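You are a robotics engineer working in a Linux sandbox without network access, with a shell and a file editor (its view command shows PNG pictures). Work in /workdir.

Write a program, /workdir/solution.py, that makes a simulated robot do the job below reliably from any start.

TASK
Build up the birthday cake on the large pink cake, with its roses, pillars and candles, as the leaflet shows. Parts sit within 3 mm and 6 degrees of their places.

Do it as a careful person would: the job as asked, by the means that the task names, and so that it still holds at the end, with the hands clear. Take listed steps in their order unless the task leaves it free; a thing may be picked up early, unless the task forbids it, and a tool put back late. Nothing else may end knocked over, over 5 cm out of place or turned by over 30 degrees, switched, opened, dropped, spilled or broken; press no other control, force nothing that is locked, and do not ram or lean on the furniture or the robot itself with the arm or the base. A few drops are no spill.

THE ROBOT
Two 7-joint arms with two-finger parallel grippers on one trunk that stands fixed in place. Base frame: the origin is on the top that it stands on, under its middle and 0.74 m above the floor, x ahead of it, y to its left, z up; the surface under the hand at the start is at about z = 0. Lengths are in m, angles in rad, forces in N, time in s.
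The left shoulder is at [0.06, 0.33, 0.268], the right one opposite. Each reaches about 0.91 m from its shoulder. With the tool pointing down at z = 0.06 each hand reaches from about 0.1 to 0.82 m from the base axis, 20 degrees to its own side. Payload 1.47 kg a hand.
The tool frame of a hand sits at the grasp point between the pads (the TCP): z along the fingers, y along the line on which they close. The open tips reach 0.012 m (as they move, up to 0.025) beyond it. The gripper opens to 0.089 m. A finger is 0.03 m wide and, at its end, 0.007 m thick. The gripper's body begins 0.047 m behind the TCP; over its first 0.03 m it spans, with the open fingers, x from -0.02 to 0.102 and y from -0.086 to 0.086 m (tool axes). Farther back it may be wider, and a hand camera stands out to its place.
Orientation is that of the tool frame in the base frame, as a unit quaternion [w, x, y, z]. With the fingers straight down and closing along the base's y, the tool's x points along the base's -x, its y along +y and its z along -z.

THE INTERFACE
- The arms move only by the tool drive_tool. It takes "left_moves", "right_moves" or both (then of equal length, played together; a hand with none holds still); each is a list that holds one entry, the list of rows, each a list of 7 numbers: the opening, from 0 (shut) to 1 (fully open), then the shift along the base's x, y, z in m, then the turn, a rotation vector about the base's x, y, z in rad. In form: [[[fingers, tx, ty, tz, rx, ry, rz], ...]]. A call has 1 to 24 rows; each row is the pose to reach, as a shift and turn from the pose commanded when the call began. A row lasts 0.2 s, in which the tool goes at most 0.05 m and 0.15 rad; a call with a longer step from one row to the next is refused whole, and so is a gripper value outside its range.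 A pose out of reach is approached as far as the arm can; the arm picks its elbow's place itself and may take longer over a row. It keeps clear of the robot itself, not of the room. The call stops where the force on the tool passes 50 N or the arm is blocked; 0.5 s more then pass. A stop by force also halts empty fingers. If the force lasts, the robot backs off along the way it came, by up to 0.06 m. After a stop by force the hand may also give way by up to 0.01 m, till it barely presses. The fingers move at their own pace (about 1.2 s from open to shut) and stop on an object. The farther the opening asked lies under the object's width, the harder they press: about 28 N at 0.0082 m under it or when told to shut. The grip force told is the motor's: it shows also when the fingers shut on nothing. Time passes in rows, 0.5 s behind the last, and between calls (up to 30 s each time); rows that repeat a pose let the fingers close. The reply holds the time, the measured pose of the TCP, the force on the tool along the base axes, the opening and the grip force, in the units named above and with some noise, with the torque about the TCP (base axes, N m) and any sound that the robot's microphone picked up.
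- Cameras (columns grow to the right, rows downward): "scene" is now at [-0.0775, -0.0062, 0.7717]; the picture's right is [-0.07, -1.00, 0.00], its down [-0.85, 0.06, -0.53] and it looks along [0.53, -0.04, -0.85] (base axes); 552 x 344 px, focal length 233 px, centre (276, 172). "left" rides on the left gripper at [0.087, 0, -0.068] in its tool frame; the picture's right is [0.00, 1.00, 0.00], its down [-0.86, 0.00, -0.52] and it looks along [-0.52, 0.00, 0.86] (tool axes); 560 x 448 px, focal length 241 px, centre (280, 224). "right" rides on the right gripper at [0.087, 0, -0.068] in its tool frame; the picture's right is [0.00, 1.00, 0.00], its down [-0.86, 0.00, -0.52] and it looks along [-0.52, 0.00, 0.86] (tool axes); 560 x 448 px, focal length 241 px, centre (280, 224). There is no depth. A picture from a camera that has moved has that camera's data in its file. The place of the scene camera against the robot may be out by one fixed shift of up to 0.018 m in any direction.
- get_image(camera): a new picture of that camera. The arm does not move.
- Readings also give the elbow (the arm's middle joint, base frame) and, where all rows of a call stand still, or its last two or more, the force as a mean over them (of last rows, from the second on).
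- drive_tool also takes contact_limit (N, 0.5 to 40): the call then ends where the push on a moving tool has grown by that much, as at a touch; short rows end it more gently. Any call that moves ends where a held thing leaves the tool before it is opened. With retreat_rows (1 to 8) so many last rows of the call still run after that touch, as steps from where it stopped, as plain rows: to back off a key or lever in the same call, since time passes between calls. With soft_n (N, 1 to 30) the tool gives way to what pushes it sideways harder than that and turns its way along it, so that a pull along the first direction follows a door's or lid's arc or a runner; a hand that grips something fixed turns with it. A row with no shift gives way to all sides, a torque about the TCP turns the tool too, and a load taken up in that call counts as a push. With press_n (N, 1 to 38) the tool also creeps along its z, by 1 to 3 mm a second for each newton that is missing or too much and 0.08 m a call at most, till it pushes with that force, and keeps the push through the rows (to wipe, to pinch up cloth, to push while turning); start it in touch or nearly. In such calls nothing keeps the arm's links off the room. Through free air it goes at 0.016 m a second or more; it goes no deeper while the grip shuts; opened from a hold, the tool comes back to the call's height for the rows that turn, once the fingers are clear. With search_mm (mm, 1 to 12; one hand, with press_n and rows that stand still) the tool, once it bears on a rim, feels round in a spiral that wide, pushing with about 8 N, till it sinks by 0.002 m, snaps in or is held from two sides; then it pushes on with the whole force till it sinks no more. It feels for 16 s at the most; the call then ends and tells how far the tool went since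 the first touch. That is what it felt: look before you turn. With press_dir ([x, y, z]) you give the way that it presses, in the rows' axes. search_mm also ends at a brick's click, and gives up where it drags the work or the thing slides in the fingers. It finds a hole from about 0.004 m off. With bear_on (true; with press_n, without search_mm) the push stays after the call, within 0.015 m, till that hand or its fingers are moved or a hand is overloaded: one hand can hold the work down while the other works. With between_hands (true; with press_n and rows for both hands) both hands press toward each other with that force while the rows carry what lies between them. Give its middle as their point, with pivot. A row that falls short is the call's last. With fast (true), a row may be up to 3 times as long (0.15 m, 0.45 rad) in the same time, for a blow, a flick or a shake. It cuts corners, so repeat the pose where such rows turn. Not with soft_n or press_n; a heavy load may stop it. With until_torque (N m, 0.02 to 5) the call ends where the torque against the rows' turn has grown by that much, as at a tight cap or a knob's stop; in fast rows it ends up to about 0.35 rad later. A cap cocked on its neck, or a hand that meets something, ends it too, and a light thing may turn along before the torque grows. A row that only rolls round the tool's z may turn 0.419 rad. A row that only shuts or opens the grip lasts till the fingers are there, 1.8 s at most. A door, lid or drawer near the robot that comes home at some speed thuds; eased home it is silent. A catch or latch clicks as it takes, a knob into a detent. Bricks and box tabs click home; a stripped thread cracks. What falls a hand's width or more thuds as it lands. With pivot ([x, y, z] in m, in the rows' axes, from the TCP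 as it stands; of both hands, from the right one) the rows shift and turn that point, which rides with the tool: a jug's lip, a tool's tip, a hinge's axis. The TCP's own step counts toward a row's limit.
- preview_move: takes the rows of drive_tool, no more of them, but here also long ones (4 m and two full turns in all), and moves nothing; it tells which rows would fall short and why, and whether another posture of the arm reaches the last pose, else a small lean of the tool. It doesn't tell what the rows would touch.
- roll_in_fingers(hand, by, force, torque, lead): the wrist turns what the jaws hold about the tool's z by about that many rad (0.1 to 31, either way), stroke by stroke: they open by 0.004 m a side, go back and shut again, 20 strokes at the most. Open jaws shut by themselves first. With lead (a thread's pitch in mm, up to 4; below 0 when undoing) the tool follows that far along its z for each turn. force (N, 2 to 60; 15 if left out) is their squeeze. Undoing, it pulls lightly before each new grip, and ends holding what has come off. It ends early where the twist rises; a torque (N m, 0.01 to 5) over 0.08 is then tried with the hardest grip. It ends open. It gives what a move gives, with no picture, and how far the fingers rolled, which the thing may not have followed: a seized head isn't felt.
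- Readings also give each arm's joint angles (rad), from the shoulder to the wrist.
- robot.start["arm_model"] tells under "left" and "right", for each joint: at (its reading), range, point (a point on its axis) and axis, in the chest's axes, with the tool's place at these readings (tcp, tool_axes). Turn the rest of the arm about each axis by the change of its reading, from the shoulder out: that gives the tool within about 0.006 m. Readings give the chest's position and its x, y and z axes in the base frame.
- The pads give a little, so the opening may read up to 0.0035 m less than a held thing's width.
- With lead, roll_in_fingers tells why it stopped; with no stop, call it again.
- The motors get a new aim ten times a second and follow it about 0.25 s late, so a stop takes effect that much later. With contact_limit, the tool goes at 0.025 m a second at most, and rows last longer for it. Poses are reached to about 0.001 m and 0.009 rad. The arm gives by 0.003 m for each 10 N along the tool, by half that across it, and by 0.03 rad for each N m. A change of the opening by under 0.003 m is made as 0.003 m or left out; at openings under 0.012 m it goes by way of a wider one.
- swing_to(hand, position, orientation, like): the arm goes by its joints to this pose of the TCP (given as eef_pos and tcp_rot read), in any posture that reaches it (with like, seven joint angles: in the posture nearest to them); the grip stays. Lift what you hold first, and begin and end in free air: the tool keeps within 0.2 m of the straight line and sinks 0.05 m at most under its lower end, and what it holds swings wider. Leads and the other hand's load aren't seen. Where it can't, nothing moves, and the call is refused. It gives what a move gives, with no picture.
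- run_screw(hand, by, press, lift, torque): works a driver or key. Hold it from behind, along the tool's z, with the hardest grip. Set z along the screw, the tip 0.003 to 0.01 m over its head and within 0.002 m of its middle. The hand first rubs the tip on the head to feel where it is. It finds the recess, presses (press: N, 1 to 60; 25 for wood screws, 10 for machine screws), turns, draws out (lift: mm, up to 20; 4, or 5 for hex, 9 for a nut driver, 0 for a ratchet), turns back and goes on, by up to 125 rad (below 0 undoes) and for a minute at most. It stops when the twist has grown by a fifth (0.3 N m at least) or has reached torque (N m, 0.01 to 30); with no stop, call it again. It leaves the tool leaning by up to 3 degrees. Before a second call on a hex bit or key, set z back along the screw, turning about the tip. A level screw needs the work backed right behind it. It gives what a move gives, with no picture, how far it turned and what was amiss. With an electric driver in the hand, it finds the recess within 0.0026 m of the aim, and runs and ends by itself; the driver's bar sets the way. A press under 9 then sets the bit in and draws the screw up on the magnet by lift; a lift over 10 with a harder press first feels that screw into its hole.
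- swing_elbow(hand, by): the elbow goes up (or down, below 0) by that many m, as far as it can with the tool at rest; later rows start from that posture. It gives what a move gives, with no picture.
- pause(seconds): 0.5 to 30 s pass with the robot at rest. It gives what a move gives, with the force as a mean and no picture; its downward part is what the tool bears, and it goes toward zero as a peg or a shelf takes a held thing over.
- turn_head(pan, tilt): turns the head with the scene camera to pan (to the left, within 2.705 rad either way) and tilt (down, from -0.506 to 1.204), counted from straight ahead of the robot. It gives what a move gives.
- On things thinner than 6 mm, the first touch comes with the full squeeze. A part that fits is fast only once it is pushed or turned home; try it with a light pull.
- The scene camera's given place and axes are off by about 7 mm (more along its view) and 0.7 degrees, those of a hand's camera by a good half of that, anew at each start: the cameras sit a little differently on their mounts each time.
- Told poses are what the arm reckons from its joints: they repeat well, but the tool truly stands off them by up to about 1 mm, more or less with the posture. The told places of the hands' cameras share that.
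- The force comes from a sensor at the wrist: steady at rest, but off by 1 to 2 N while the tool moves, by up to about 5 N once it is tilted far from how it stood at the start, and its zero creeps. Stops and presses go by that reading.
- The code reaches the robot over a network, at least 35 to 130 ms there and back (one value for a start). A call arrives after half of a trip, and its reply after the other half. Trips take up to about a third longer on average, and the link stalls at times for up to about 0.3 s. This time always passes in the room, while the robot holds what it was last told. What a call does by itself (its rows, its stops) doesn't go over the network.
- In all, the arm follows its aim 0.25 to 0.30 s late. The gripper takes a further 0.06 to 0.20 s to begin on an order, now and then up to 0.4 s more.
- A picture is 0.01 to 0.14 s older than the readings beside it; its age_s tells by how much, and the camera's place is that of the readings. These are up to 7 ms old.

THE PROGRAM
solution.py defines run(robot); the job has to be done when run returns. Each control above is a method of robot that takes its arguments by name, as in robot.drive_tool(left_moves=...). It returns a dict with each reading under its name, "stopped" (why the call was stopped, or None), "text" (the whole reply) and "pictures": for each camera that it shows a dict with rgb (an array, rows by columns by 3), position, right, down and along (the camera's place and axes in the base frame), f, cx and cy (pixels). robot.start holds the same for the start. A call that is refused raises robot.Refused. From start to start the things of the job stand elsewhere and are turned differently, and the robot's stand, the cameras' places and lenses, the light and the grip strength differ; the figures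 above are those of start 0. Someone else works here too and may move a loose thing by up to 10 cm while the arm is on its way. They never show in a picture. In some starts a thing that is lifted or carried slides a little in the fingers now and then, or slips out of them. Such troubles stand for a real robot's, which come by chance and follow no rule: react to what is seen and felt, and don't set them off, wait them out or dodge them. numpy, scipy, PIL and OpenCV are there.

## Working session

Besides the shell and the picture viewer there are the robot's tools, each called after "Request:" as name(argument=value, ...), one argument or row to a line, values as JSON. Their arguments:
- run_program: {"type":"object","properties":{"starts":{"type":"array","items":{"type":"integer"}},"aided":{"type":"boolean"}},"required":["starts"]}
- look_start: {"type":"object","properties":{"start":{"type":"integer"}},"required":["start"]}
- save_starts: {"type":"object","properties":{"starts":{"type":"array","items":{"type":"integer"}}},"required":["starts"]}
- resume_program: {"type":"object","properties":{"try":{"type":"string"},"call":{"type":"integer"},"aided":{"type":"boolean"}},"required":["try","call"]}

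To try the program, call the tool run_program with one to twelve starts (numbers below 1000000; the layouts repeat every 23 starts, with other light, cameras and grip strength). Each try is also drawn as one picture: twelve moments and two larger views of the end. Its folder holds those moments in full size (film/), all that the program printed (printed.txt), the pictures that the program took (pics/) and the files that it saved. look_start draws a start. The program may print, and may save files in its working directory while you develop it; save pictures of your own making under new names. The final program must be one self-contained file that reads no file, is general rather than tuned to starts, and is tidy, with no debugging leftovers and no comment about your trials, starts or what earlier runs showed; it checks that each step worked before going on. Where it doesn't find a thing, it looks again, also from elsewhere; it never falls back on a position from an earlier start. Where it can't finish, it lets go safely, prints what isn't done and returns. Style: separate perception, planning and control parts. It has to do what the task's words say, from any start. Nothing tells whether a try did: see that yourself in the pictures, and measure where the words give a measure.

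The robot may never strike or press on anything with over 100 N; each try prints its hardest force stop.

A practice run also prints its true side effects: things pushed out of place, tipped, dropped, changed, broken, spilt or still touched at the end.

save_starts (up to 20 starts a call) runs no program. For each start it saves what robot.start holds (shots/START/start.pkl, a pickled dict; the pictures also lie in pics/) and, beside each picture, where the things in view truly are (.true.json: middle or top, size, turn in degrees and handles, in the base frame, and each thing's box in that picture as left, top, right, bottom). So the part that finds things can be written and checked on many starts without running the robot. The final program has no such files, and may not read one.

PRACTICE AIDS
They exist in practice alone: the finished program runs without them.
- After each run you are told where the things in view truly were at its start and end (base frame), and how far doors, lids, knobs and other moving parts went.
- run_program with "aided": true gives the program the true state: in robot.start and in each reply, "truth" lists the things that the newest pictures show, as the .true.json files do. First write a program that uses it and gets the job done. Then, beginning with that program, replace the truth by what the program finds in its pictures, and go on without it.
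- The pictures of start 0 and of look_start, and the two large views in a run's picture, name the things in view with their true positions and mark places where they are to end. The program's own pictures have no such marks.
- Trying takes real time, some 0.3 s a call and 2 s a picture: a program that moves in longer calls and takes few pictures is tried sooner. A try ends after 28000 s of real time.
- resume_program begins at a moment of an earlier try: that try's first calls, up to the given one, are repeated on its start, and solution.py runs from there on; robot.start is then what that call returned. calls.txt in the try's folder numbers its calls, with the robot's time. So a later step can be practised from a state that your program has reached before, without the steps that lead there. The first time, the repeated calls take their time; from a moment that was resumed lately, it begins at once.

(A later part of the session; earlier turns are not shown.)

```bash
cd /workdir; cat src/t_*.py src/u_*.py tmp/r1.py tmp/r2.py tmp/dev.py tmp/devlog.py
```

```text
# ======================================================================================
# Control: the small cake
# ======================================================================================

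SQUEEZE = 5.5 * MM


class Bearer:
    """Carries the small cake on the fingers of both hands, which touch nothing but its board."""

    def __init__(self, scout, handling):
        self.scout, self.handling, self.arms, self.cake = scout, handling, scout.arms, scout.small
        self.holds = {}

    def mount(self, seat):
        """Brings the cake from its stand onto the spike."""
        self.scout.find_spike(seat)
        self.scout.find_small_cake(20 * MM, 0)
        plan = plan_cradle(self.handling, self.cake, seat)
        if plan is None:
            raise Setback('no way to take the small cake')
        self.approach(plan.moves)
        self.slip_under(plan.moves)
        self.lift(plan.way)
        self.lower(plan.way[-1])
        self.release()
        self.scout.find_small_cake(8 * MM, 12 * MM)
        seat.part = self.cake

    def pose(self):
        """Where the hands bear the cake."""
        return blend(*(self.arms.pose(hand) @ hold for hand, hold in self.holds.items()), 0.5)

    def weight(self):
        self.arms.rest()
        return -sum(self.arms.force(hand)[2] for hand in HANDS)

    def approach(self, moves):
        """Takes both hands to their places beside the cake."""
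        for move in moves:
            self.arms.grip(move.hand, move.opening)
        for first, second in (moves[::-1], moves):
            self.arms.go(first.hand, first.tool, first.joints[0])
            try:
                return self.arms.go(second.hand, second.tool, second.joints[0], may_shift_other=False)
            except NoWay:
                continue
        raise NoWay('no free way for both arms')

    def slip_under(self, moves):
        tools = {move.hand: self.cake.pose @ inverse(move.hold) for move in moves}
        for slack, back, pace, limit in ((RIM_SLACK, 25 * MM, 10 * MM, 5), (RIM_SLACK, 0, 3 * MM, 5), (-SQUEEZE, 0, 1 * MM, 12)):
            goals = {hand: backed(outward(tool, self.cake.pose, slack)[None], [back])[0, 0] for hand, tool in tools.items()}
            self.idle = self.weight()
            if self.arms.slide_all(goals, pace, 2, contact_limit=limit) and slack > 0:
                self.arms.slide_all({move.hand: move.tool for move in moves}, 10 * MM)
                raise Setback('the fingers met something on their way under the small cake')
        self.holds = {hand: inverse(self.arms.pose(hand)) @ self.cake.pose for hand in HANDS}

    def lift(self, way):
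        """Draws the cake off its peg and carries it to above the spike."""
        self.arms.bear(way[0], shifted(way[0], UP * 14 * MM), 1.2 * MM)
        self.weight()
        self.arms.picture('left'); self.arms.picture('right')
        self.arms.bear(shifted(way[0], UP * 14 * MM), way[2], 6 * MM)
        self.weight()
        self.arms.bear(way[2], way[-2], 6 * MM)
        self.weight()

    def lower(self, home):
        hover = shifted(home, UP * (SMALL_CAKE.entry + 5 * MM))
        self.arms.bear(self.pose(), hover, 4 * MM)
        self.arms.picture('left'); self.arms.picture('right')
        self.arms.bear(self.pose(), hover, 1 * MM)
        for height in (20, 12, 4, -2):
            self.weight()
            self.arms.bear(self.pose(), shifted(self.pose(), UP * (home[2, 3] + height * MM - self.pose()[2, 3])), 0.8 * MM, contact_limit=5)
        self.weight()
        self.arms.picture('left'); self.arms.picture('right')
        self.cake.place(home)

    def release(self):
        clear = {hand: outward(self.arms.pose(hand), self.cake.pose, SQUEEZE + RIM_SLACK) for hand in HANDS}
        self.arms.slide_all(clear, 1.5 * MM, 1)
        self.arms.slide_all({hand: backed(tool[None], [STAND_OFF])[0, 0] for hand, tool in clear.items()}, 8 * MM)


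# ======================================================================================
# Control: the job
# ======================================================================================

FAIR_COST, DETOUR_COST, PATIENCE = 8.0, 4.5, 9
TOUCH, PUSH = 3.0, 14.0


class Builder:
    """Brings the parts into their seats, one after the other."""

    def __init__(self, robot):
        self.world = World()
        self.planner = Planner(robot.start, self.world)
        self.handling = Handling(self.planner)
        self.arms = Arms(robot, self.planner)
        self.scout = Scout(self.arms)
        self.close_views, self.detours = {}, collections.Counter()
        self.held = None

    def build(self):
        if not self.scout.seats:
            self.scout.survey()
        for step in self.scout.seats:
            self.complete(step)

    def complete(self, seats):
        """Works till the seats of one step are filled, and sorts out what goes wrong on the way."""
        trouble, in_vain = None, 0
        while free := [seat for seat in seats if not seat.part]:
            if in_vain > PATIENCE:
                raise trouble or Setback(f'a {free[0].shape.name} would not go into its place')
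            self.handling.whim = 0.1 * max(in_vain - 1, 0)
            try:
                if trouble:
                    self.recover(trouble)
                trouble = None
                self.advance(free)
            except Setback as setback:
                trouble = setback
            in_vain = 0 if any(seat.part for seat in free) else in_vain + 1

    def recover(self, trouble):
        if isinstance(trouble, Lost) and trouble.shape in PARTS:
            self.scout.search(trouble.shape, trouble.spot)

    def advance(self, seats):
        """Fetches a part for one of the seats, and either seats it or lays it down where it is easier to take."""
        if seats[0].shape is SMALL_CAKE:
            return Bearer(self.scout, self.handling).mount(seats[0])
        if self.held:
            hand, thing, hold = self.held
            put = self.insertion(seats, thing, hand, hold[None], np.zeros(1))
        else:
            thing, pick, put = self.choose(seats)
            self.take(thing, pick)
            hand = pick.hand
        if put:
            self.insert(hand, thing, min(seats, key=lambda seat: norm((put.tool @ put.hold - seat.pose)[:3, 3])), put)
        else:
            self.lay_down(hand, thing, seats)

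    def choose(self, seats):
        """The part to take next, its pick, and its insertion or None. Awkward parts go first, while there is most room."""
        shapes = dict.fromkeys(seat.shape for seat in seats)
        plans, parts = [], [thing for shape in shapes for thing in self.scout.loose(shape)]
        for thing in sorted(parts, key=lambda thing: -thing.axis[2]):
            if thing not in self.close_views:
                self.close_views[thing] = self.scout.inspect(thing)
            direct = self.handling.paired(thing, functools.partial(self.insertion, seats, thing), True)
            if direct:
                plans.append((direct[1].cost, thing, *direct))
            toll = DETOUR_COST * (1 + self.detours[thing])
            if not direct or direct[1].cost > toll + 1:
                detour = self.handling.paired(thing, functools.partial(self.laying, thing), False)
                if detour:
                    plans.append((detour[1].cost + toll, thing, detour[0], None))
            if any(plan[0] < FAIR_COST for plan in plans):
                break
        if plans:
            return min(plans, key=lambda plan: plan[0])[1:]
        if len(parts) < len(seats):
            raise Lost(next(seat.shape for seat in seats if self.scout.lacking(seat.shape)), seats[0].mouth)
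        raise Setback(f'no way to take a {parts[0].name}')

    def insertion(self, seats, thing, hand, holds, costs):
        return self.handling.insertion(hand, thing, holds, costs, [seat for seat in seats if seat.shape is thing.shape])

    def layings(self, thing, hand, holds, costs, count):
        return self.handling.layings(hand, thing, holds, costs, self.handling.free_spots(hand, self.scout.board, thing), count)

    def laying(self, thing, hand, holds, costs):
        return next(iter(self.layings(thing, hand, holds, costs, 1)), None)

    def serves(self, put, thing, seats):
        """Whether a part that this move has laid down can then be taken straight to a seat."""
        pose = put.tool @ put.hold
        floor = level_under(pose[:3, 3], self.world.platforms(pose[:3, 3], 0)[:1])
        lying = Thing(thing.shape, frame(axes_along(pose[:3, 2] * [1, 1, 0], UP), pose[:3, 3] * [1, 1, 0] + UP * (floor + thing.shape.radius)))
        self.world.add(lying)
        plan = self.handling.paired(lying, functools.partial(self.insertion, seats, lying), True)
        self.world.items.remove(lying)
        return plan is not None and plan[1].cost < FAIR_COST

    def take(self, thing, pick):
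        """Closes in on the part, looks once more, pinches it and lifts it."""
        arms, hand, views, before = self.arms, pick.hand, self.close_views.pop(thing), thing.pose
        arms.grip(hand, pick.opening)
        arms.go(hand, backed(pick.tool[None], [STAND_OFF])[0, 0], pick.joints)
        views.append(arms.picture(hand))
        self.scout.check(thing, views)
        tool = thing.pose @ inverse(before) @ pick.tool
        tool = self.handling.eased(hand, tool, pick)
        arms.slide(hand, backed(tool[None], [22 * MM])[0, 0], rests=1)
        arms.slide(hand, tool, 4 * MM, 2, contact_limit=TOUCH + 1)
        if norm(arms.pose(hand)[:3, 3] - tool[:3, 3]) > 4 * MM:
            arms.slide(hand, backed(tool[None], [STAND_OFF])[0, 0])
            raise Setback(f'the fingers met something on their way to a {thing.name}')
        width = arms.grip(hand, 0.0)
        hold = pinched(inverse(arms.pose(hand)) @ thing.pose, thing.shape)
        if width < 2.5 * MM:
            arms.grip(hand, pick.opening)
            arms.slide(hand, backed(tool[None], [STAND_OFF])[0, 0])
            raise Setback(f'the fingers missed a {thing.name}')
        self.world.items.remove(thing)
        self.note_hold(hand, thing, hold)
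        arms.slide(hand, shifted(arms.pose(hand), UP * 15 * MM), 5 * MM, contact_limit=PUSH)
        arms.slide(hand, shifted(tool, UP * LIFT), 15 * MM)
        self.feel(hand, thing)

    def note_hold(self, hand, thing, hold):
        self.held = (hand, thing, hold)
        self.arms.load[hand] = thing.shape.balls(hold)

    def forget_hold(self):
        self.arms.load[self.held[0]], self.held = np.zeros((0, 4)), None

    def feel(self, hand, thing):
        """Makes sure that the part is still between the fingers."""
        self.arms.rest()
        if self.arms.opening(hand) < 2.5 * MM:
            self.forget_hold()
            raise Lost(thing.shape, self.arms.pose(hand)[:3, 3])

    def let_go(self, put, rise):
        hand, thing, hold = self.held
        thing.place(self.arms.pose(hand) @ hold)
        self.arms.grip(hand, put.opening)
        self.forget_hold()
        self.world.add(thing)
        self.arms.slide(hand, shifted(self.arms.pose(hand), UP * 15 * MM), 5 * MM)
        self.arms.slide(hand, shifted(put.tool, UP * rise))

    def lay_down(self, hand, thing, seats):
        """Lays the held part on a free spot, if possible so that it is easy to take to one of the seats."""
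        puts = self.layings(thing, hand, self.held[2][None], np.zeros(1), 10)
        if not puts:
            raise Setback(f'no place to lay down a {thing.name}')
        put = next((put for put in puts if thing.shape is PLATE or self.serves(put, thing, seats)), puts[0])
        self.detours[thing] += 1
        self.arms.go(hand, shifted(put.tool, UP * LIFT), put.joints)
        self.feel(hand, thing)
        self.arms.slide(hand, shifted(put.tool, UP * 15 * MM))
        self.arms.slide(hand, shifted(put.tool, -UP * MM), 2 * MM, 1, contact_limit=TOUCH)
        self.let_go(put, LIFT)

    def align(self, hand, thing, seat, put):
        """Hovers over the seat and measures how the part lies in the hand; returns the move that fits that."""
        arms, entry = self.arms, seat.shape.entry
        for attempt in range(4):
            hover = shifted(put.tool, UP * (entry + HOVER - (put.tool @ put.hold - seat.pose)[2, 3]))
            if np.abs(arms.joints(hand) - put.joints[1]).max() > 0.45:
                arms.go(hand, shifted(put.tool, UP * (entry + LIFT)), put.joints)
            arms.slide(hand, hover, 12 * MM, 1)
            self.feel(hand, thing)
            thing.place(arms.pose(hand) @ self.held[2])
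            views = self.scout.register(self.scout.watch(hand, thing, seat, put.joints), seat, thing.solids)
            pose, fit = fit_held(thing.shape, [view.past(self.world.solids()) for view in views], thing.pose,
                                 arms.pose(hand), self.planner.random)
            if thing.shape is PLATE:
                thing.place(pose)
                pose, fit = turn_to_feet([view.past(self.world.solids() + thing.solids, -2.5 * MM) for view in views[1:]], pose)
            self.note_hold(hand, thing, inverse(arms.pose(hand)) @ pose)
            put = self.handling.insertion(hand, thing, self.held[2][None], np.zeros(1), [seat], pose)
            if put is None:
                return None
            change = inverse(arms.pose(hand)) @ put.tool
            if norm(rotation_vector(change[:3, :3])) < 0.09 and norm((pose - seat.pose)[:2, 3]) < 5 * MM:
                return put
        return put

    def insert(self, hand, thing, seat, put):
        """Brings the held part over its seat, feels it in and pushes it home."""
        arms, entry = self.arms, seat.shape.entry
        for attempt in range(4):
            put = self.align(hand, thing, seat, put)
            if put is None:
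                break
            home = shifted(put.tool, -UP * (put.tool @ put.hold - seat.pose)[2, 3])
            arms.slide(hand, shifted(home, UP * (entry + 4 * MM)), 6 * MM, 2)
            arms.slide(hand, shifted(home, UP * (entry + 3 * MM)), 1 * MM, 2)
            if not arms.slide(hand, shifted(home, UP * (entry - min(0.35 * entry, 7 * MM))), 0.8 * MM, 1, contact_limit=TOUCH):
                arms.press(hand, put.tool[2, 3], PUSH)
                self.let_go(put, entry + LIFT)
                return self.confirm(hand, thing, seat)
        arms.slide(hand, shifted(arms.pose(hand), UP * LIFT))
        self.lay_down(hand, thing, [seat])

    def confirm(self, hand, thing, seat):
        """Checks that the part stands in its seat, and pushes it down while it stands proud."""
        for _ in range(3):
            height = self.scout.gauge(thing, seat, hand)
            thing.place(shifted(seat.pose, UP * max(height, 0)))
            if height < 1.5 * MM:
                seat.part = thing
                return thing.place(seat.pose)
            tamp = self.handling.tamping(thing, seat)
            if tamp is None:
                break
            hand = tamp.hand
            self.arms.grip(hand, 0.0)
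            self.arms.go(hand, shifted(tamp.tool, UP * LIFT), tamp.joints)
            self.arms.slide(hand, shifted(tamp.tool, UP * (height + 3 * MM)), 12 * MM, 1)
            self.arms.press(hand, tamp.tool[2, 3], PUSH)
            self.arms.slide(hand, shifted(tamp.tool, UP * LIFT))
        raise Setback(f'a {thing.name} does not go home')


class Stop(Exception): pass
def run(robot):
    b=begin(robot)
    def guard(b,seat):
        if seat[0].shape is SMALL_CAKE: raise Stop()
    hook(Builder,'choose',before=guard)
    try: b.build()
    except Exception: log(traceback.format_exc()); print(traceback.format_exc()[-300:])
def run(robot):
    b=begin(robot,resume=RESUME)
    try: b.build()
    except Exception: log(traceback.format_exc()); print(traceback.format_exc()[-300:])
import os, traceback
KEY={'red rose':'red sugar','yellow rose':'yellow sugar','pillar':'pillar','holder':'holder','candle':'twist','plate':'separator','small cake':'small white','large cake':'large pink'}
SHAPES={s.name:s for s in (PLATE,*ROSES.values(),CANDLE,PILLAR,HOLDER,BIG_CAKE,SMALL_CAKE,FOOT,BOARD)}
G={}
def vs(shape,pose):
    T=[x for x in (G['robot'].truth or []) if KEY[shape.name] in x['name']]
    c=pose[:3,3]+pose[:3,2]*(0.039 if shape is PLATE else shape.length)/2; tilt=np.degrees(angle_between(pose[:3,2],-UP))
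    if not T: return f'at {np.round(c,4)} tilt {tilt:.0f}'
    x=min(T,key=lambda x:norm(c-x['centre'])); return f'at {np.round(c,3)} err {np.round((c-x["centre"])*1000,1)} tilt {tilt:.0f}/{x.get("tilt")}'
def desc(m): return None if m is None else f'{m.hand[0]} {"E" if abs(m.hold[1,2])>.7 else "b"}{np.degrees(np.arctan2(m.hold[0,2],m.hold[2,2])):.0f} t{np.degrees(angle_between(m.tool[:3,2],-UP)):.0f} w{m.opening*1000:.0f} c{m.cost:.1f}'
def hook(owner,name,before=None,after=None):
    f=owner[name] if isinstance(owner,dict) else getattr(owner,name)
    def g(*a,**k):
        if before: before(*a,**k)
        r=f(*a,**k)
        if after: after(r,*a,**k)
        return r
    owner.__setitem__(name,g) if isinstance(owner,dict) else setattr(owner,name,g)
class Pk(pickle.Pickler):
    def persistent_id(s,o):
        if isinstance(o,Shape): return ('shape',o.name)
        if isinstance(o,type) and o.__name__ in globals() and globals()[o.__name__] is o: return ('class',o.__name__)
        if isinstance(o,np.ndarray) and o.dtype==np.float32 and o.ndim>1 and o.size>10000: return ('none',0)
class Upk(pickle.Unpickler):
    def persistent_load(s,p): return SHAPES[p[1]] if p[0]=='shape' else globals()[p[1]] if p[0]=='class' else None
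def dump(name,o):
    with open(name,'wb') as f: Pk(f).dump(o)
def save_state(b,tag):
    n=G['robot'].n; sc=b.scout
    dump(f'state{n}.pkl',dict(items=b.world.items,scout={k:v for k,v in vars(sc).items() if k not in('arms','planner','world','random')},arms={k:v for k,v in vars(b.arms).items() if k not in ('robot','planner')},held=b.held,n=n,start={k:v for k,v in G['start'].items() if k in('arm_model','chest axes','chest position')}))
    log(f'== STATE {n} {tag} t={b.arms.reading.get("clock")} rt={time.time()-G["robot"].t0:.0f}')
def load_state(robot,path):
    d=Upk(open(path,'rb')).load(); robot.start={**robot.start,**d['start']}; b=Builder(robot); G['start']=d['start']
    b.world.items[:]=d['items']; vars(b.scout).update(d['scout']); vars(b.arms).update(d['arms']); b.held=d['held']; robot.n=d['n']; return b
def pic(r,arms,hand):
    r.n=G['robot'].n; r.cast=arms.casts.get(hand); r.truth=G['robot'].truth; dump(f'view{r.n}.pkl',r)
hook(Arms,'picture',after=pic)
hook(Builder,'advance',before=lambda b,seats:save_state(b,f'{seats[0].shape.name} {len(seats)}'))
hook(Builder,'recover',before=lambda b,t:log('!! TROUBLE',type(t).__name__,t))
hook(Builder,'choose',after=lambda r,b,seat:log('* plan',r[0].name,desc(r[1]),'>',desc(r[2])))
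hook(Scout,'inspect',before=lambda s,t:log('* inspect',t.name,vs(t.shape,t.pose)),after=lambda r,s,t:log('*   ->',vs(t.shape,t.pose),[v.n for v in r]))
hook(Scout,'check',after=lambda r,s,t,v:log('* check',vs(t.shape,t.pose),v[-1].n))
hook(globals(),'find_parts',after=lambda r,sh,*a:log('* found',sh.name,np.round([f for f,t in r],2)))
hook(globals(),'find_mat',after=lambda r,*a:log('* mat',round(r[1],2)))
hook(globals(),'calibrate',after=lambda r,*a:log('* calib',round(r[2],2),vs(BIG_CAKE,r[0])))
hook(Landmarks,'offset',after=lambda r,m,v,**k:log('* offset',v.hand,v.n,np.round(r[0]*1000,1),round(r[1],2),f'd={norm(v.eye-m.focus):.2f} el={np.degrees(np.arcsin(unit(v.eye-m.focus)[2])):.0f}'))
def _held(r,sh,views,pose,tool,rnd):
    log('* held',vs(sh,r[0]),f'fit {r[1]:.2f} moved',np.round((r[0]-pose)[:3,3]*1000,1),f'{np.degrees(angle_between(r[0][:3,2],pose[:3,2])):.1f}'); dump(f'held{G["robot"].n}.pkl',dict(shape=sh,views=[(v.n,v.pose) for v in views],pose=r[0],prior=pose,items=G['b'].world.items))
hook(globals(),'fit_held',after=_held)
hook(globals(),'turn_to_feet',after=lambda r,v,p:log('* feet',round(r[1],2),np.degrees(azimuth_of(r[0][:3,0]))%90))
hook(Arms,'press',after=lambda r,*a:log('* pressed, short',round(r*1000,1)))
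hook(Handling,'tamping',after=lambda r,*a:log('* TAMP',desc(r)))
hook(Builder,'confirm',after=lambda r,b,h,t,seat:log('* SEATED',t.name,vs(t.shape,seat.pose)))
hook(globals(),'height_over_seat',after=lambda r,*a:log('* height',round(r[0]*1000,1),round(r[1],2)))
def begin(robot,resume=None):
    robot=G['robot']=Spy(robot); G['start']=robot.start
    G['b']=b=load_state(robot,resume) if resume else Builder(robot)
    return b
def _moved(r,arms,hand):
    T=G['robot'].truth or []; K=G.setdefault('known',{})
    for t in T:
        if t['name'].count('cake') and 'pillar' not in t['name'] or 'separator' in t['name'] or 'leaflet' in t['name']:
            c=np.array(t['centre'])
            if t['name'] in K and norm(c-K[t['name']])>0.0025: log('* MOVED',t['name'],K[t['name']],c,t.get('tilt'),t.get('turn'))
            if t['name'] not in K or norm(c-K[t['name']])>0.0025: K[t['name']]=c
hook(Arms,'picture',after=_moved)
hook(Builder,'serves',after=lambda r,b,put,*a:log('* serves',r,desc(put)))
hook(Landmarks,'motion',after=lambda r,m,*a:log('* motion',np.round((transform(r[0],m.top[None])[0]-m.top)*1000,1),round(np.degrees(azimuth_of(r[0][:3,0])),1),'fit',round(r[1],2)))
hook(Scout,'find_small_cake',after=lambda r,s,*a:log('* small',vs(SMALL_CAKE,s.small.pose)))
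hook(Scout,'find_spike',after=lambda r,s,seat:log('* spike',np.round(seat.place[:3,3]*1000,1),vs(PLATE,shifted(seat.pose,-UP*.030))))
hook(Bearer,'weight',after=lambda r,b:log('* weight',round(r,2),b.arms.force('left'),b.arms.force('right'),*([vs(SMALL_CAKE,b.pose())] if b.holds else [])))
hook(globals(),'plan_cradle',after=lambda r,*a:log('* cradle',r and [desc(m) for m in r.moves]))
import pickle, time
_LOG = open('log.txt', 'a', buffering=1)
def log(*a):
    with np.printoptions(precision=4, suppress=True, linewidth=200):
        print(*a, file=_LOG)
class Spy:
    """dev only: logs every call"""
    def __init__(s, robot):
        s.r = robot; s.start = robot.start; s.Refused = robot.Refused; s.n = 0; s.t0 = time.time(); s.truth = None; s.cpu = time.process_time()
    def __getattr__(s, name):
        f = getattr(s.r, name)
        def call(**kw):
            s.n += 1; cpu = time.process_time() - s.cpu
            try: o = f(**kw)
            except s.Refused as e:
                log(f'#{s.n}', name, 'REFUSED', e); s.n -= 1; raise
            s.cpu = time.process_time()
            s.truth = o.get('truth', s.truth)
            hs = [h for h in HANDS if kw.get('hand') == h or h + '_moves' in kw]
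            txt = f'   #{s.n} {name} rt={time.time()-s.t0:.0f} cpu={cpu:.1f} t={o.get("clock")} ' + ' '.join(f'{k}={v}' for k, v in kw.items() if k not in ('left_moves','right_moves','position','orientation','like','hand'))
            for h in hs:
                if name == 'drive_tool': txt += f' {h} n={len(kw[h+"_moves"][0])} d={np.round(np.array(kw[h+"_moves"][0][-1][1:4])*1000,1)}'
                if name == 'swing_to': txt += f' {h} err={np.round((np.array(o[h+"_eef_pos"])-kw["position"])*1000,1)} dq={np.abs(np.array(o[h+"_joint angles"])-kw["like"]).max():.2f}'
                txt += f' p={o[h+"_eef_pos"]} F={o.get(h+"_mean force",o[h+"_force"])} w={o[h+"_opening"]} q={np.round(o[h+"_joint angles"],2).tolist()}'
            if o.get('stopped'): txt += ' STOPPED ' + str(o['stopped'])
            odd = {k: v for k, v in o.items() if not k.startswith(('left_','right_','chest','head','truth','text','pictures','clock','stopped','arm_model')) and 'allow' not in k}
            if odd: txt += ' ' + str(odd)
            log(txt); return o
        return call
```

```bash
cd /workdir; cat src/m_*.py src/n_*.py src/o_*.py
```

```text
# ======================================================================================
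# Planning: postures, routes and viewpoints
# ======================================================================================

JOINT_WEIGHTS = np.array([1.0, 1.0, 1.0, 1.0, 0.7, 0.7, 0.4])
ROUTE_GAP = 12 * MM


def camera_poses(mount, target, eyes, dips=(0.1, 0.4), rolls=12):
    """Tool poses (eyes, dips, rolls) that show the target from the eyes, `dip` above the picture's middle."""
    sight = axes_along(target - eyes)[:, None, None]
    spin = about(2, np.linspace(0, 2 * np.pi, rolls, endpoint=False))
    axes = sight @ spin @ about(0, -np.array(dips))[:, None]
    return frame(axes, eyes[:, None, None]) @ inverse(mount)


def strain(joints):
    """A cost for postures that lie near the wrist's limits or its singularity."""
    return (2 * np.maximum(np.abs(joints[..., [4, 6]]) - 1.9, 0).sum(-1)
            + 3 * np.maximum(0.45 - np.abs(joints[..., 5]), 0))


class Planner:
    """Finds postures and routes that keep the arms clear of the world and of each other."""

    def __init__(self, start, world):
        self.arms = {hand: Arm(start, hand) for hand in HANDS}
        self.world = world
        self.random = np.random.default_rng(0)

    def clearance(self, hand, joints, body, rival=None, ignore=()):
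        """The least gap for each posture (n, 7); `body` and `rival` are the hand's and the other arm's balls."""
        centres, radii = self.arms[hand].balls(joints, body)
        gaps = self.world.clearance(centres, radii, ignore)
        first_of_hand = len(Arm.BALL_RADII)
        own = self.apart(centres[:, first_of_hand:], radii[first_of_hand:], self.arms[hand].column)
        column = self.arms[OTHER[hand]].column
        other = self.apart(centres, radii, column if rival is None else np.vstack([column, rival]))
        return np.minimum(gaps, np.minimum(own, other))

    @staticmethod
    def apart(centres, radii, rival):
        """The least gap between each set of balls and the rival's; small balls are thinned out."""
        mine = (radii > 10 * MM) | (np.arange(len(radii)) % 3 == 0)
        rival = rival[(rival[:, 3] > 10 * MM) | (np.arange(len(rival)) % 3 == 0)]
        centres = centres[:, mine]
        squares = norm(centres)[..., None] ** 2 - 2 * centres @ rival[:, :3].T + norm(rival[:, :3]) ** 2
        return (np.sqrt(np.maximum(squares, 0)) - radii[mine, None] - rival[:, 3]).min((1, 2))

    def occupied(self, hand, joints, body):
        """The balls (x, y, z, radius) of the arm in each of the postures, as one list."""
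        centres, radii = self.arms[hand].balls(np.atleast_2d(joints), body)
        return np.c_[centres.reshape(-1, 3), np.tile(radii, len(centres))]

    def tracks(self, hand, paths):
        """For paths of poses (n, k, 4, 4): which can be followed, and with what joints (m, k, 7)."""
        joints, usable = self.arms[hand].postures(paths)
        joints, usable = np.swapaxes(joints, 1, 2), usable.all(1)
        usable &= np.abs(np.diff(joints, axis=2)).max((2, 3), initial=0) < 0.7
        return np.nonzero(usable)[0], joints[usable]

    def choose(self, hand, poses, costs, now, body, rival=None, count=4):
        """A few cheap and unlike poses that can be taken with a gap all round, as (cost, hand, pose, joints)."""
        index, joints = self.tracks(hand, poses[:, None])
        joints, found = joints[:, 0], []
        costs = costs[index] + 0.25 * norm((joints - now) * JOINT_WEIGHTS) + strain(joints)
        costs += 1.5 * self.crowding(hand, poses[index])
        order = np.argsort(costs)[:1500]
        for batch in np.split(order, range(60, len(order), 60)) if len(order) else ():
            for i in batch[self.clearance(hand, joints[batch], body, rival) >= ROUTE_GAP + 5 * MM]:
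                if all(np.abs(joints[i] - option[3]).max() > 0.5 for option in found):
                    barred = self.clearance(hand, np.linspace(now, joints[i], 8), body, rival).min() < -0.03
                    found.append((costs[i] + barred, hand, poses[index[i]], joints[i]))
            if len(found) >= count:
                break
        return sorted(found, key=lambda option: option[0])[:2 * count]

    def crowding(self, hand, tools):
        """How near the wrist comes to the other arm's shoulder, from 0 to 1."""
        wrists = tools[:, :3, 3] - 0.15 * tools[:, :3, 2]
        return ramp(norm((wrists - self.arms[OTHER[hand]].shoulder)[:, :2]), 0.5, 0.25)

    def viewpoints(self, hand, mount, points, blockers, earlier, ranges, elevations, now, body, rival):
        """Views of the points past the blockers, from another side than the earlier eyes; as `choose` gives them."""
        target = points.mean(0)
        azimuth, elevation, span = grid(np.arange(24) * np.pi / 12, elevations, ranges).T
        ways = direction(azimuth, elevation)
        eyes = target + ways * span[:, None]
        near = [solid for solid in blockers if solid.distance(target) < max(ranges)]
        hidden = np.mean([np.min([solid.hit(point, unit(eyes - point)) for solid in near], 0) < span for point in points], 0)
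        costs = 8 * hidden + 10 * (span - ranges[0]) + np.abs(elevation - elevations[0])
        for eye in earlier:
            costs += 3 * ramp(np.abs(ways @ unit(eye - target)), 0.3, 1) ** 2
        poses = camera_poses(mount, target, eyes, (0.15, 0.45))
        costs = np.broadcast_to(costs[:, None, None], poses.shape[:3])
        return self.choose(hand, poses.reshape(-1, 4, 4), costs.ravel(), now, body, rival)

    def route(self, hand, start, goal, body, rival):
        """Postures to swing through from start to goal, found on a small lazy roadmap; None if there are none."""
        arm = self.arms[hand]
        ends = self.clearance(hand, np.array([start, goal]), body, rival)
        blends = start + np.array([0, 1, 0.5, 0.25, 0.75])[:, None] * (goal - start)
        lift, fold = grid([0.12, 0.3, 0.55], [0, 1]).T
        detours = lift[:, None] * arm.signs * (np.outer(fold, np.eye(7)[3]) - np.eye(7)[1])
        vias = (blends[:, None] + detours).reshape(-1, 7)
        spread = self.random.normal(0, 1, (4, *vias.shape)) * [0.3, 0.15, 0, 0.3, 0.45, 0.4, 0.4]
        vias = np.vstack([vias, *(vias + spread)])
        vias = np.clip(vias, arm.low + arm.LIMIT_MARGIN, arm.high - arm.LIMIT_MARGIN)
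        tools = arm.forward(vias)[0]
        fit = (self.clearance(hand, vias, body, rival) > ROUTE_GAP) & (tools[:, 2, 3] < 0.62) & (tools[:, 0, 3] > 0.1)
        nodes = np.vstack([start, goal, vias[fit]])
        needs = np.r_[np.minimum(ends - 1 * MM, ROUTE_GAP), np.full(fit.sum(), ROUTE_GAP)]
        lengths = norm((nodes[:, None] - nodes) * JOINT_WEIGHTS) + 0.6
        checked = set()
        while len(checked) < 400:
            steps = shortest_path(lengths)
            if steps is None:
                break
            fresh = [edge for edge in zip(steps, steps[1:]) if edge not in checked]
            if not fresh:
                return nodes[steps[1:]]
            a, b = fresh[0]
            checked.add((a, b))
            if not self.edge_is_clear(hand, nodes[a], nodes[b], needs[a], needs[b], body, rival):
                lengths[a, b] = lengths[b, a] = np.inf
        return None

    def edge_is_clear(self, hand, a, b, need_a, need_b, body, rival):
        """Whether the straight way between two postures keeps its gap; near the ends theirs will do."""
        sweep = np.abs(b - a) @ [0.6, 0.6, 0.4, 0.5, 0.25, 0.25, 0.11]
        share = np.linspace(0, 1, 3 + int(sweep / 0.02))
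        need = np.minimum(ROUTE_GAP, np.minimum(need_a + 0.05 * sweep * share, need_b + 0.05 * sweep * (1 - share)))
        return all((self.clearance(hand, a + share[some, None] * (b - a), body, rival) >= need[some]).all()
                   for some in (np.s_[1::5], np.s_[:]))

    def is_direct(self, hand, a, b):
        """Whether the tool keeps as near the straight line between two postures as one swing has to."""
        tools = self.arms[hand].forward(np.linspace(a, b, 12))[0][:, :3, 3]
        stray = norm(tools - np.linspace(tools[0], tools[-1], 12)).max()
        return stray < 0.15 and tools[:, 2].min() > min(tools[0, 2], tools[-1, 2]) - 0.035


class Coverage:
    """Picks views, one after the other, that show a patch of the table from several sides."""

    def __init__(self, planner, mounts, points, heights, blockers=()):
        self.planner, self.points, self.blockers = planner, points, blockers
        self.seen = []
        self.options = {}
        middle = points.mean(0)
        for hand in HANDS:
            targets = points[planner.random.integers(len(points), size=110)]
            eyes = targets + planner.random.normal(0, 0.07, targets.shape)
            eyes[:, 2] = planner.random.uniform(*heights, len(eyes))
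            poses = np.concatenate([camera_poses(mounts[hand], target + (middle - target) * 0.15, eye[None], [0.3], 10)
                                    for target, eye in zip(targets, eyes)]).reshape(-1, 4, 4)
            places = poses[:, :3, 3]
            roomy = (places[:, 0] > 0.15) & (norm((places - planner.arms[OTHER[hand]].shoulder)[:, :2]) > 0.32)
            poses = poses[roomy & planner.arms[hand].postures(poses)[1].any(-1)]
            self.options[hand] = poses, *self.sight(poses @ mounts[hand])

    def sight(self, cameras):
        """How well each camera shows each point past the fingers, and along which ray."""
        rays = self.points - cameras[:, None, :3, 3]
        local, distance, rays = rays @ cameras[:, :3, :3], norm(rays), unit(rays)
        across, down = np.moveaxis(local[..., :2] / np.maximum(local[..., 2:], 1e-3), -1, 0)
        shown = (down > -0.82) & (((np.abs(across) < 1.05) & (down < 0.14)) | ((np.abs(across) < 0.28) & (down < 0.6)))
        for solid in self.blockers:
            shown &= np.array([solid.hit(camera[:3, 3], ray) for camera, ray in zip(cameras, rays)]) > distance
        return shown * np.minimum(0.38 / distance, 1) ** 2 * ramp(-rays[..., 2], 0.4, 0.7), rays

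    def note(self, camera):
        self.seen.append([x[0] for x in self.sight(camera[None])])

    def next_views(self, hand, now, body):
        """The best views for this hand, as Planner.choose gives them."""
        poses, gain, rays = self.options[hand]
        for earlier, earlier_rays in self.seen:
            alike = ramp(np.einsum('nmi,mi->nm', rays, earlier_rays), 0.85, 0.98)
            gain = gain * (1 - np.sqrt(earlier) * (0.45 + 0.5 * alike))
        far = np.maximum(norm(poses[:, :3, 3] - self.planner.arms[OTHER[hand]].shoulder), 0.1)
        near = norm(poses[:, :3, 3] - self.planner.arms[hand].shoulder)
        return self.planner.choose(hand, poses, near / far * 0.5 - 5 * np.log(gain.mean(1) + 1e-4), now, body)


def shortest_path(lengths):
    """The nodes of the shortest way from node 0 to node 1, or None."""
    cost, before = lengths[0].copy(), np.zeros(len(lengths), int)
    for _ in range(3):
        through = cost[:, None] + lengths
        better = through.min(0) < cost
        before[better], cost[better] = through.argmin(0)[better], through.min(0)[better]
    steps = [1]
    while steps[-1] != 0:
        steps.append(int(before[steps[-1]]))
    return steps[::-1] if np.isfinite(cost[1]) else None


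# ======================================================================================
# Planning: taking parts and putting them down
# ======================================================================================

LEAST_GAP = 1.3 * MM
STAND_OFF, LIFT, HOVER = 55 * MM, 45 * MM, 20 * MM
Move = collections.namedtuple('Move', 'cost hand hold opening tool joints')
Move.__doc__ = """A hand's pose at a part, the part's pose in the hand, and the postures from there back to free air."""


def spins(count):
    return frame(about(2, np.linspace(0, 2 * np.pi, count, endpoint=False)))


def backed(tools, distances):
    """The tool poses (n, 4, 4), drawn back along the fingers by each of the distances."""
    return tools[:, None] @ frame(origin=-np.outer(distances, UP))


def raised(poses, heights):
    return shifted(poses[:, None], np.outer(heights, UP))


@functools.cache
def holds_of(shape):
    """Ways to pinch a shape: its poses in the tool frame, the widths between the pads, and their costs."""
    pitch, depth, across, inset = grid(np.radians(np.arange(-170, 181, 10)), shape.grips,
                                       np.array([-9, 0, 9]) * MM, np.array([4.5, 8, 13]) * MM).T
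    widths = np.round(2 * shape.radius_at(depth), 4)
    tips, axes = finger_reach(widths), about(1, pitch)
    holds = frame(axes, np.c_[across, 0 * across, tips - inset] - axes[..., 2] * depth[:, None])
    levels = np.linspace(0, shape.length, 73)
    line = transform(holds, np.outer(levels, UP))
    within = np.minimum(PAD_HALF_WIDTH - np.abs(line[..., 0]), tips[:, None] - line[..., 2])
    excess = 2 * shape.radius_at(levels) - widths[:, None]
    bearing = np.where(np.abs(excess) < 1.2 * MM, np.clip(within, 0, 7 * MM), 0)
    costs = 0.6 * ramp(bearing.max(1), 7 * MM, 4 * MM) + 0.4 * ramp(bearing.sum(1) * levels[1], 6e-5, 1e-5)
    costs += 0.6 * ramp(widths, 0.6 * shape.radius_at(shape.grips[0]) * 2, 0)
    usable = ~((within > -3 * MM) & (excess > 1.5 * MM)).any(1) & (line[..., 2].min(1) > -28 * MM)
    return holds[usable], widths[usable], costs[usable]


def endwise_holds(shape):
    """The same for holds with one pad on either end, which serve to fetch a part out of a corner."""
    across, inset = grid(np.array([-10, -5, 0, 5, 10]) * MM, np.array([5, 8]) * MM).T
    origins = np.c_[across, np.full(len(inset), shape.length / 2), finger_reach(shape.length) - inset]
    return frame(about(0, np.pi / 2), origins), np.full(len(inset), shape.length), 1.5 + ramp(np.abs(across), 0, 15 * MM)


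def pinched(hold, shape):
    """The hold that results when the pads shut on a part: it comes to lie midway between them."""
    endwise = abs(hold[1, 2]) > 0.7
    axis = unit(hold[:3, 2] * ([0, 1, 0] if endwise else [1, 0, 1]))
    depth = shape.length / 2 if endwise else np.clip((UP * finger_reach(0.02) - hold[:3, 3]) @ hold[:3, 2], 0, shape.length)
    axes = axes_along(axis, UP if endwise else np.cross([0, 1, 0], axis))
    return frame(axes, (hold[:3, 3] + hold[:3, 2] * depth) * [1, 0, 1] - axis * depth)


def release_opening(shape, holds):
    """How far the fingers open to leave a part in each of the holds."""
    endwise = np.abs(holds[..., 1, 2]) > 0.7
    return np.where(endwise, shape.length, 2 * shape.radius_at(shape.grips).max()) + 9 * MM


class Handling:
    """Chooses how to take a part so that it can also be put where it has to go.

    `whim` blurs the costs, so that a way that has failed is not chosen over and over.
    """

    def __init__(self, planner):
        self.planner, self.world, self.whim = planner, planner.world, 0.0

    def rate(self, hand, paths, openings, ignore):
        """Which paths (n, k, 4, 4) the hand can follow: indices, joints (m, k, 7), and costs for want of room.

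        A path's first pose is its tightest.
        """
        index, gaps = np.arange(len(paths)), np.full(len(paths), World.ROOM)
        for step in range(paths.shape[1]):
            for opening in np.unique(openings[index]):
                rows, body = index[openings[index] == opening], hand_balls(opening)
                room = self.world.clearance(transform(paths[rows, step], body[:, :3]), body[:, 3], ignore)
                gaps[rows] = np.minimum(gaps[rows], room)
            index = index[gaps[index] >= LEAST_GAP]
        kept, joints = self.planner.tracks(hand, paths[index])
        index = index[kept]
        if len(index):
            room = self.planner.clearance(hand, joints[:, 0], hand_balls(WIDEST)[-40:], None, ignore)
            index, joints = index[room > 4 * MM], joints[room > 4 * MM]
        tightness = 2 * ramp(gaps[index], 4 * MM, LEAST_GAP) + 0.8 * ramp(gaps[index], 10 * MM, 3 * MM)
        return index, joints, tightness + strain(joints).max(1, initial=0)

    def cheapest(self, hand, holds, kinds, paths, openings, costs, count, ignore=()):
        """Up to `count` moves of different kinds, cheapest first; each path comes with its hold, kind, opening and cost."""
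        tools = paths[:, 0]
        costs = costs + 0.5 * (1 + tools[:, 2, 2]) + 1.5 * self.planner.crowding(hand, tools)
        costs += self.planner.random.normal(0, self.whim, len(costs))
        lowest = transform(tools, hand_balls(openings.min())[::12, :3])[..., 2].min(1)
        order = np.flatnonzero((tools[:, 2, 2] < 0.1) & (lowest > 0))
        order, best = order[np.argsort(costs[order])], {}
        for batch in np.split(order, range(300, len(order), 300)) if len(order) else ():
            if len(best) >= count and costs[batch[0]] + 0.5 > sorted(move.cost for move in best.values())[count - 1]:
                break
            batch = batch[self.planner.arms[hand].postures(tools[batch])[1].any(-1)]
            for i, joints, extra in zip(*self.rate(hand, paths[batch], openings[batch], ignore)):
                i = batch[i]
                if kinds[i] not in best or costs[i] + extra < best[kinds[i]].cost:
                    best[kinds[i]] = Move(costs[i] + extra, hand, holds[i], openings[i], tools[i], joints)
        return sorted(best.values(), key=lambda move: move.cost)[:count]

    def picks(self, hand, thing, holds, widths, costs, count):
        """The cheapest moves that take the thing in one of the holds."""
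        number, spin, slack = grid(range(len(holds)), range(24), [0, 1]).T
        tools = thing.pose @ spins(24)[spin] @ inverse(holds)[number]
        paths = np.concatenate([backed(tools, [0, 12 * MM, 28 * MM]), raised(tools, [LIFT]), backed(tools, [STAND_OFF])], 1)
        openings = np.minimum(widths[number] + np.array([6.5, 15])[slack] * MM, WIDEST)
        return self.cheapest(hand, holds[number], number, paths, openings, costs[number] + 0.4 * (1 - slack), count)

    def eased(self, hand, tool, pick):
        """The pose for a pick after a last look: the given one, or one as near to it as there is room for."""
        turned = frame(pick.tool[:3, :3], tool[:3, 3] + (tool - pick.tool)[:3, 2] * finger_reach(pick.opening))
        tools = np.vstack([[tool, turned], raised(turned[None], [0.7 * MM, 1.5 * MM])[0], [pick.tool]])
        index = self.rate(hand, backed(tools, [0, 12 * MM]), np.full(len(tools), pick.opening), ())[0]
        return tools[index.min()] if len(index) else turned

    def puts(self, hand, thing, holds, hold_costs, goals, costs, rise, count=1):
        """The cheapest moves that bring the thing down to different goals in one of the holds."""
        number, goal = grid(range(len(holds)), range(len(goals))).T
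        paths = raised(goals[goal] @ inverse(holds)[number], [0, rise / 3, rise])
        openings = release_opening(thing.shape, holds)[number]
        return self.cheapest(hand, holds[number], goal, paths, openings, hold_costs[number] + costs[goal], count, [thing])

    def insertion(self, hand, thing, holds, hold_costs, seats, now=None):
        """A move into one of the seats, or None: all the way if there is room for the fingers, else far enough to stand.

        Seats far from the robot are favoured, as the near ones would bar the way to them. If the
        thing's pose is given as `now`, it is turned about its axis as little as may be.
        """
        entry, poses = thing.shape.entry, np.array([seat.pose for seat in seats])
        if now is not None and thing.shape is not PLATE:
            poses = frame(axes_along(-UP, now[:3, 0]), poses[:, :3, 3])
        goals = (poses[:, None] @ spins(4 if thing.shape is PLATE else 24)).reshape(-1, 4, 4)
        costs = 20 * thing.shape.length * ramp(goals[:, 0, 3] - poses[:, 0, 3].max(), 0, -0.06)
        if now is not None:
            costs += 1.5 * np.sqrt(angle_between(goals[:, :3, 0], now[:3, 0] * [1, 1, 0]))
        shorts = np.array([0, entry - 11 * MM] if entry > 15 * MM else [0])
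        costs = np.add.outer(costs, 0.9 * (shorts > 0)).ravel()
        goals = raised(goals, shorts).reshape(-1, 4, 4)
        return next(iter(self.puts(hand, thing, holds, hold_costs, goals, costs, entry + LIFT)), None)

    def tamping(self, thing, seat):
        """A move that sets the shut fingers of either hand on top of a part in its seat, or None."""
        holds = frame(about(1, np.radians([0, 20, -20])), UP * finger_reach(0))
        number, spin = grid(range(len(holds)), range(24)).T
        paths = raised((seat.pose @ spins(24))[spin] @ inverse(holds)[number], [0, LIFT / 3, LIFT])
        moves = [move for hand in HANDS
                 for move in self.cheapest(hand, holds[number], number, paths, np.zeros(len(paths)), 2.0 * (number > 0), 1, [thing])]
        return min(moves, key=lambda move: move.cost, default=None)

    def layings(self, hand, thing, holds, hold_costs, spots, count):
        """Moves that leave the thing at one of the spots: lying if the hold allows that, the plate on its feet."""
        shape = thing.shape
        slopes = [-np.pi / 2] if shape is PLATE else [0, 0.45, -0.45, -0.9, -1.4]
        spot, heading, slope, roll = grid(range(len(spots)), np.arange(8) * np.pi / 4, slopes, np.arange(4) * np.pi / 2).T
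        places = spots[spot.astype(int)]
        axes = direction(azimuth_of(places - self.planner.arms[hand].shoulder) + heading, slope)
        lowest = (np.outer(np.sin(slope), shape.depths) - np.outer(np.cos(slope), shape.radii)).min(1) - shape.feet
        tops = places - axes * [1, 1, 0] * shape.length / 2 + np.outer(1.5 * MM - lowest, UP)
        goals = frame(axes_along(axes, direction(heading, 1.5)) @ about(2, roll), tops)
        return self.puts(hand, thing, holds, hold_costs, goals, 2 * np.abs(slope) + 0.03 * spot, LIFT, count)

    def free_spots(self, hand, board, thing, count=8):
        """Roomy places on the mat or just beside it that suit the hand, best first."""
        spots = transform(board, grid(np.arange(-0.38, 0.39, 0.02), np.arange(-0.22, 0.11, 0.02), [0]))
        mat = self.world.platforms(board[:3, 3], 0)[0]
        level = np.stack([level_under(spots + 0.04 * way, [mat]) for way in circle(8)])
        spots = (spots * [1, 1, 0] + level[0, :, None] * UP)[np.ptp(level, axis=0) == 0]
        room = np.min([solid.distance(spots + 0.02 * UP) for solid in self.world.solids([thing]) if solid is not mat], 0)
        span = norm((spots - self.planner.arms[hand].shoulder)[:, :2])
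        room -= max(thing.shape.radius - 0.015, 0)
        costs = ramp(room, 0.09, 0.04) + 3 * np.abs(span - 0.48) + 10 * (room < 0.045)
        chosen = []
        while len(chosen) < count:
            chosen.append(spots[costs.argmin()])
            costs = costs + 2 * ramp(norm(spots - chosen[-1]), 0.06, 0)
        return np.array(chosen)

    def paired(self, thing, onward, inserting):
        """The cheapest pick, by either hand, and the put that `onward(hand, holds, costs)` finds for it; or None."""
        holds, widths, costs = holds_of(thing.shape)
        if not inserting:
            holds, widths, costs = map(np.concatenate, zip(holds_of(thing.shape), endwise_holds(thing.shape)))
        pitches = angle_between(holds[:, :3, 2], UP)
        apt = pitches < (1.65 if inserting else np.inf)
        costs = costs + 0.5 * (pitches if inserting else np.abs(pitches - np.pi / 2))
        for count in (25, len(holds)):
            pairs = []
            for hand in HANDS:
                picks = self.picks(hand, thing, holds[apt], widths[apt], costs[apt], count)
                put = picks and onward(hand, np.array([pick.hold for pick in picks]), np.array([pick.cost for pick in picks]))
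                pairs += [(pick, put) for pick in picks if put and (pick.hold == put.hold).all()]
            if pairs:
                return min(pairs, key=lambda pair: pair[1].cost)
        return None


# ======================================================================================
# Planning: carrying the small cake
# ======================================================================================

RIM_SLACK, UNDER_RIM = 4 * MM, 25.5 * MM
Cradle = collections.namedtuple('Cradle', 'cost way moves')
Cradle.__doc__ = """The poses through which the small cake is carried, and each hand's move for that."""


def cradle_holds():
    """Ways to bear the cake's board on two open fingers that slant under its rim: holds, openings and costs."""
    lean, opening, flip = grid(np.radians([24, 30, 36, 42]), np.array([55, 80]) * MM, [0, np.pi]).T
    axes = about(1, np.pi + lean)
    beyond = (UNDER_RIM - 2 * PAD_HALF_WIDTH * np.sin(lean)) / np.cos(lean)
    rim = np.c_[np.sqrt(SMALL_CAKE.radius ** 2 - opening ** 2 / 4), 0 * lean, 0 * lean - SMALL_CAKE.length]
    origins = rim - axes[..., 0] * PAD_HALF_WIDTH - axes[..., 2] * (finger_reach(opening) - beyond)[:, None]
    tools = frame(axes @ about(2, flip), origins)
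    return inverse(tools) @ upright((0, 0, 0)), opening, 40 * (lean - np.radians(30)) ** 2 + 0.3 * (opening < 0.07)


def outward(tools, cakes, distance):
    """The tool poses, moved level and away from the cake's axis."""
    return shifted(tools, unit((tools - cakes)[..., :3, 3] * [1, 1, 0]) * distance)


def way_between(start, goal):
    """The small cake's poses from its stand, up, across and down onto the spike."""
    height = goal[2, 3] + SMALL_CAKE.entry + UNDER_RIM + 12 * MM
    shares = np.array([0, 0, 0, 0.25, 0.5, 0.75, 1, 1])
    origins = start[:3, 3] + np.outer(shares, (goal - start)[:3, 3])
    origins[1:-1, 2] = height
    origins[1, 2] = (start[2, 3] + height) / 2
    turn = wrap(azimuth_of(goal[:3, 0]) - azimuth_of(start[:3, 0]))
    return upright(origins, azimuth_of(start[:3, 0]) + shares * turn)


def bearers(handling, hand, small, way, sides, ignore):
    """For each side of the cake (a turn about its axis), the moves in which the hand can bear it along the way."""
    holds, openings, costs = cradle_holds()
    number, side = grid(range(len(holds)), range(len(sides))).T
    holds = holds[number] @ sides[side]
    tools = way @ inverse(holds)[:, None]
    clear = [outward(tools[:, end], way[end], RIM_SLACK) for end in (0, -1)]
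    paths = np.concatenate([backed(clear[0], [STAND_OFF, 0]), tools, backed(clear[1], [0, STAND_OFF])], 1)
    reached = np.unique(handling.planner.tracks(hand, paths)[0])
    moves = collections.defaultdict(list)
    for i, joints, extra in zip(*handling.rate(hand, paths[reached], openings[number[reached]], ignore)):
        i = reached[i]
        room = handling.planner.clearance(hand, joints, hand_balls(WIDEST)[-1:], None, [small]).min()
        if room > 0:
            cost = costs[number[i]] + extra + 2 * ramp(room, 20 * MM, 0) + handling.planner.random.normal(0, handling.whim)
            moves[side[i]].append(Move(cost, hand, holds[i], openings[number[i]], paths[i, 0], joints))
    return moves


def plan_cradle(handling, small, seat, ignore=()):
    """The cheapest way for both hands to carry the small cake to its seat, with its holes over the pillars; or None."""
    planner, sides, plans = handling.planner, spins(48), []
    for goal in seat.pose @ spins(4):
        way = way_between(small.pose, goal)
        turn = abs(wrap(azimuth_of(goal[:3, 0]) - azimuth_of(small.pose[:3, 0])))
        if turn < 1.6:
            left, right = (bearers(handling, hand, small, way, sides, [small, *ignore]) for hand in HANDS)
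            plans += [Cradle(a.cost + b.cost + 0.5 * turn + 0.12 * askew ** 2, way, (a, b))
                      for side in left for askew in range(-3, 4)
                      for a in left[side] for b in right[(side + askew + len(sides) // 2) % len(sides)]]
    for plan in sorted(plans, key=lambda plan: plan.cost)[:400]:
        balls = [[planner.occupied(move.hand, joints, hand_balls(move.opening)) for joints in move.joints[2::2]]
                 for move in plan.moves]
        if all(planner.apart(a[None, :, :3], a[:, 3], b) > ROUTE_GAP for a, b in zip(*balls)):
            return plan
    return None
```

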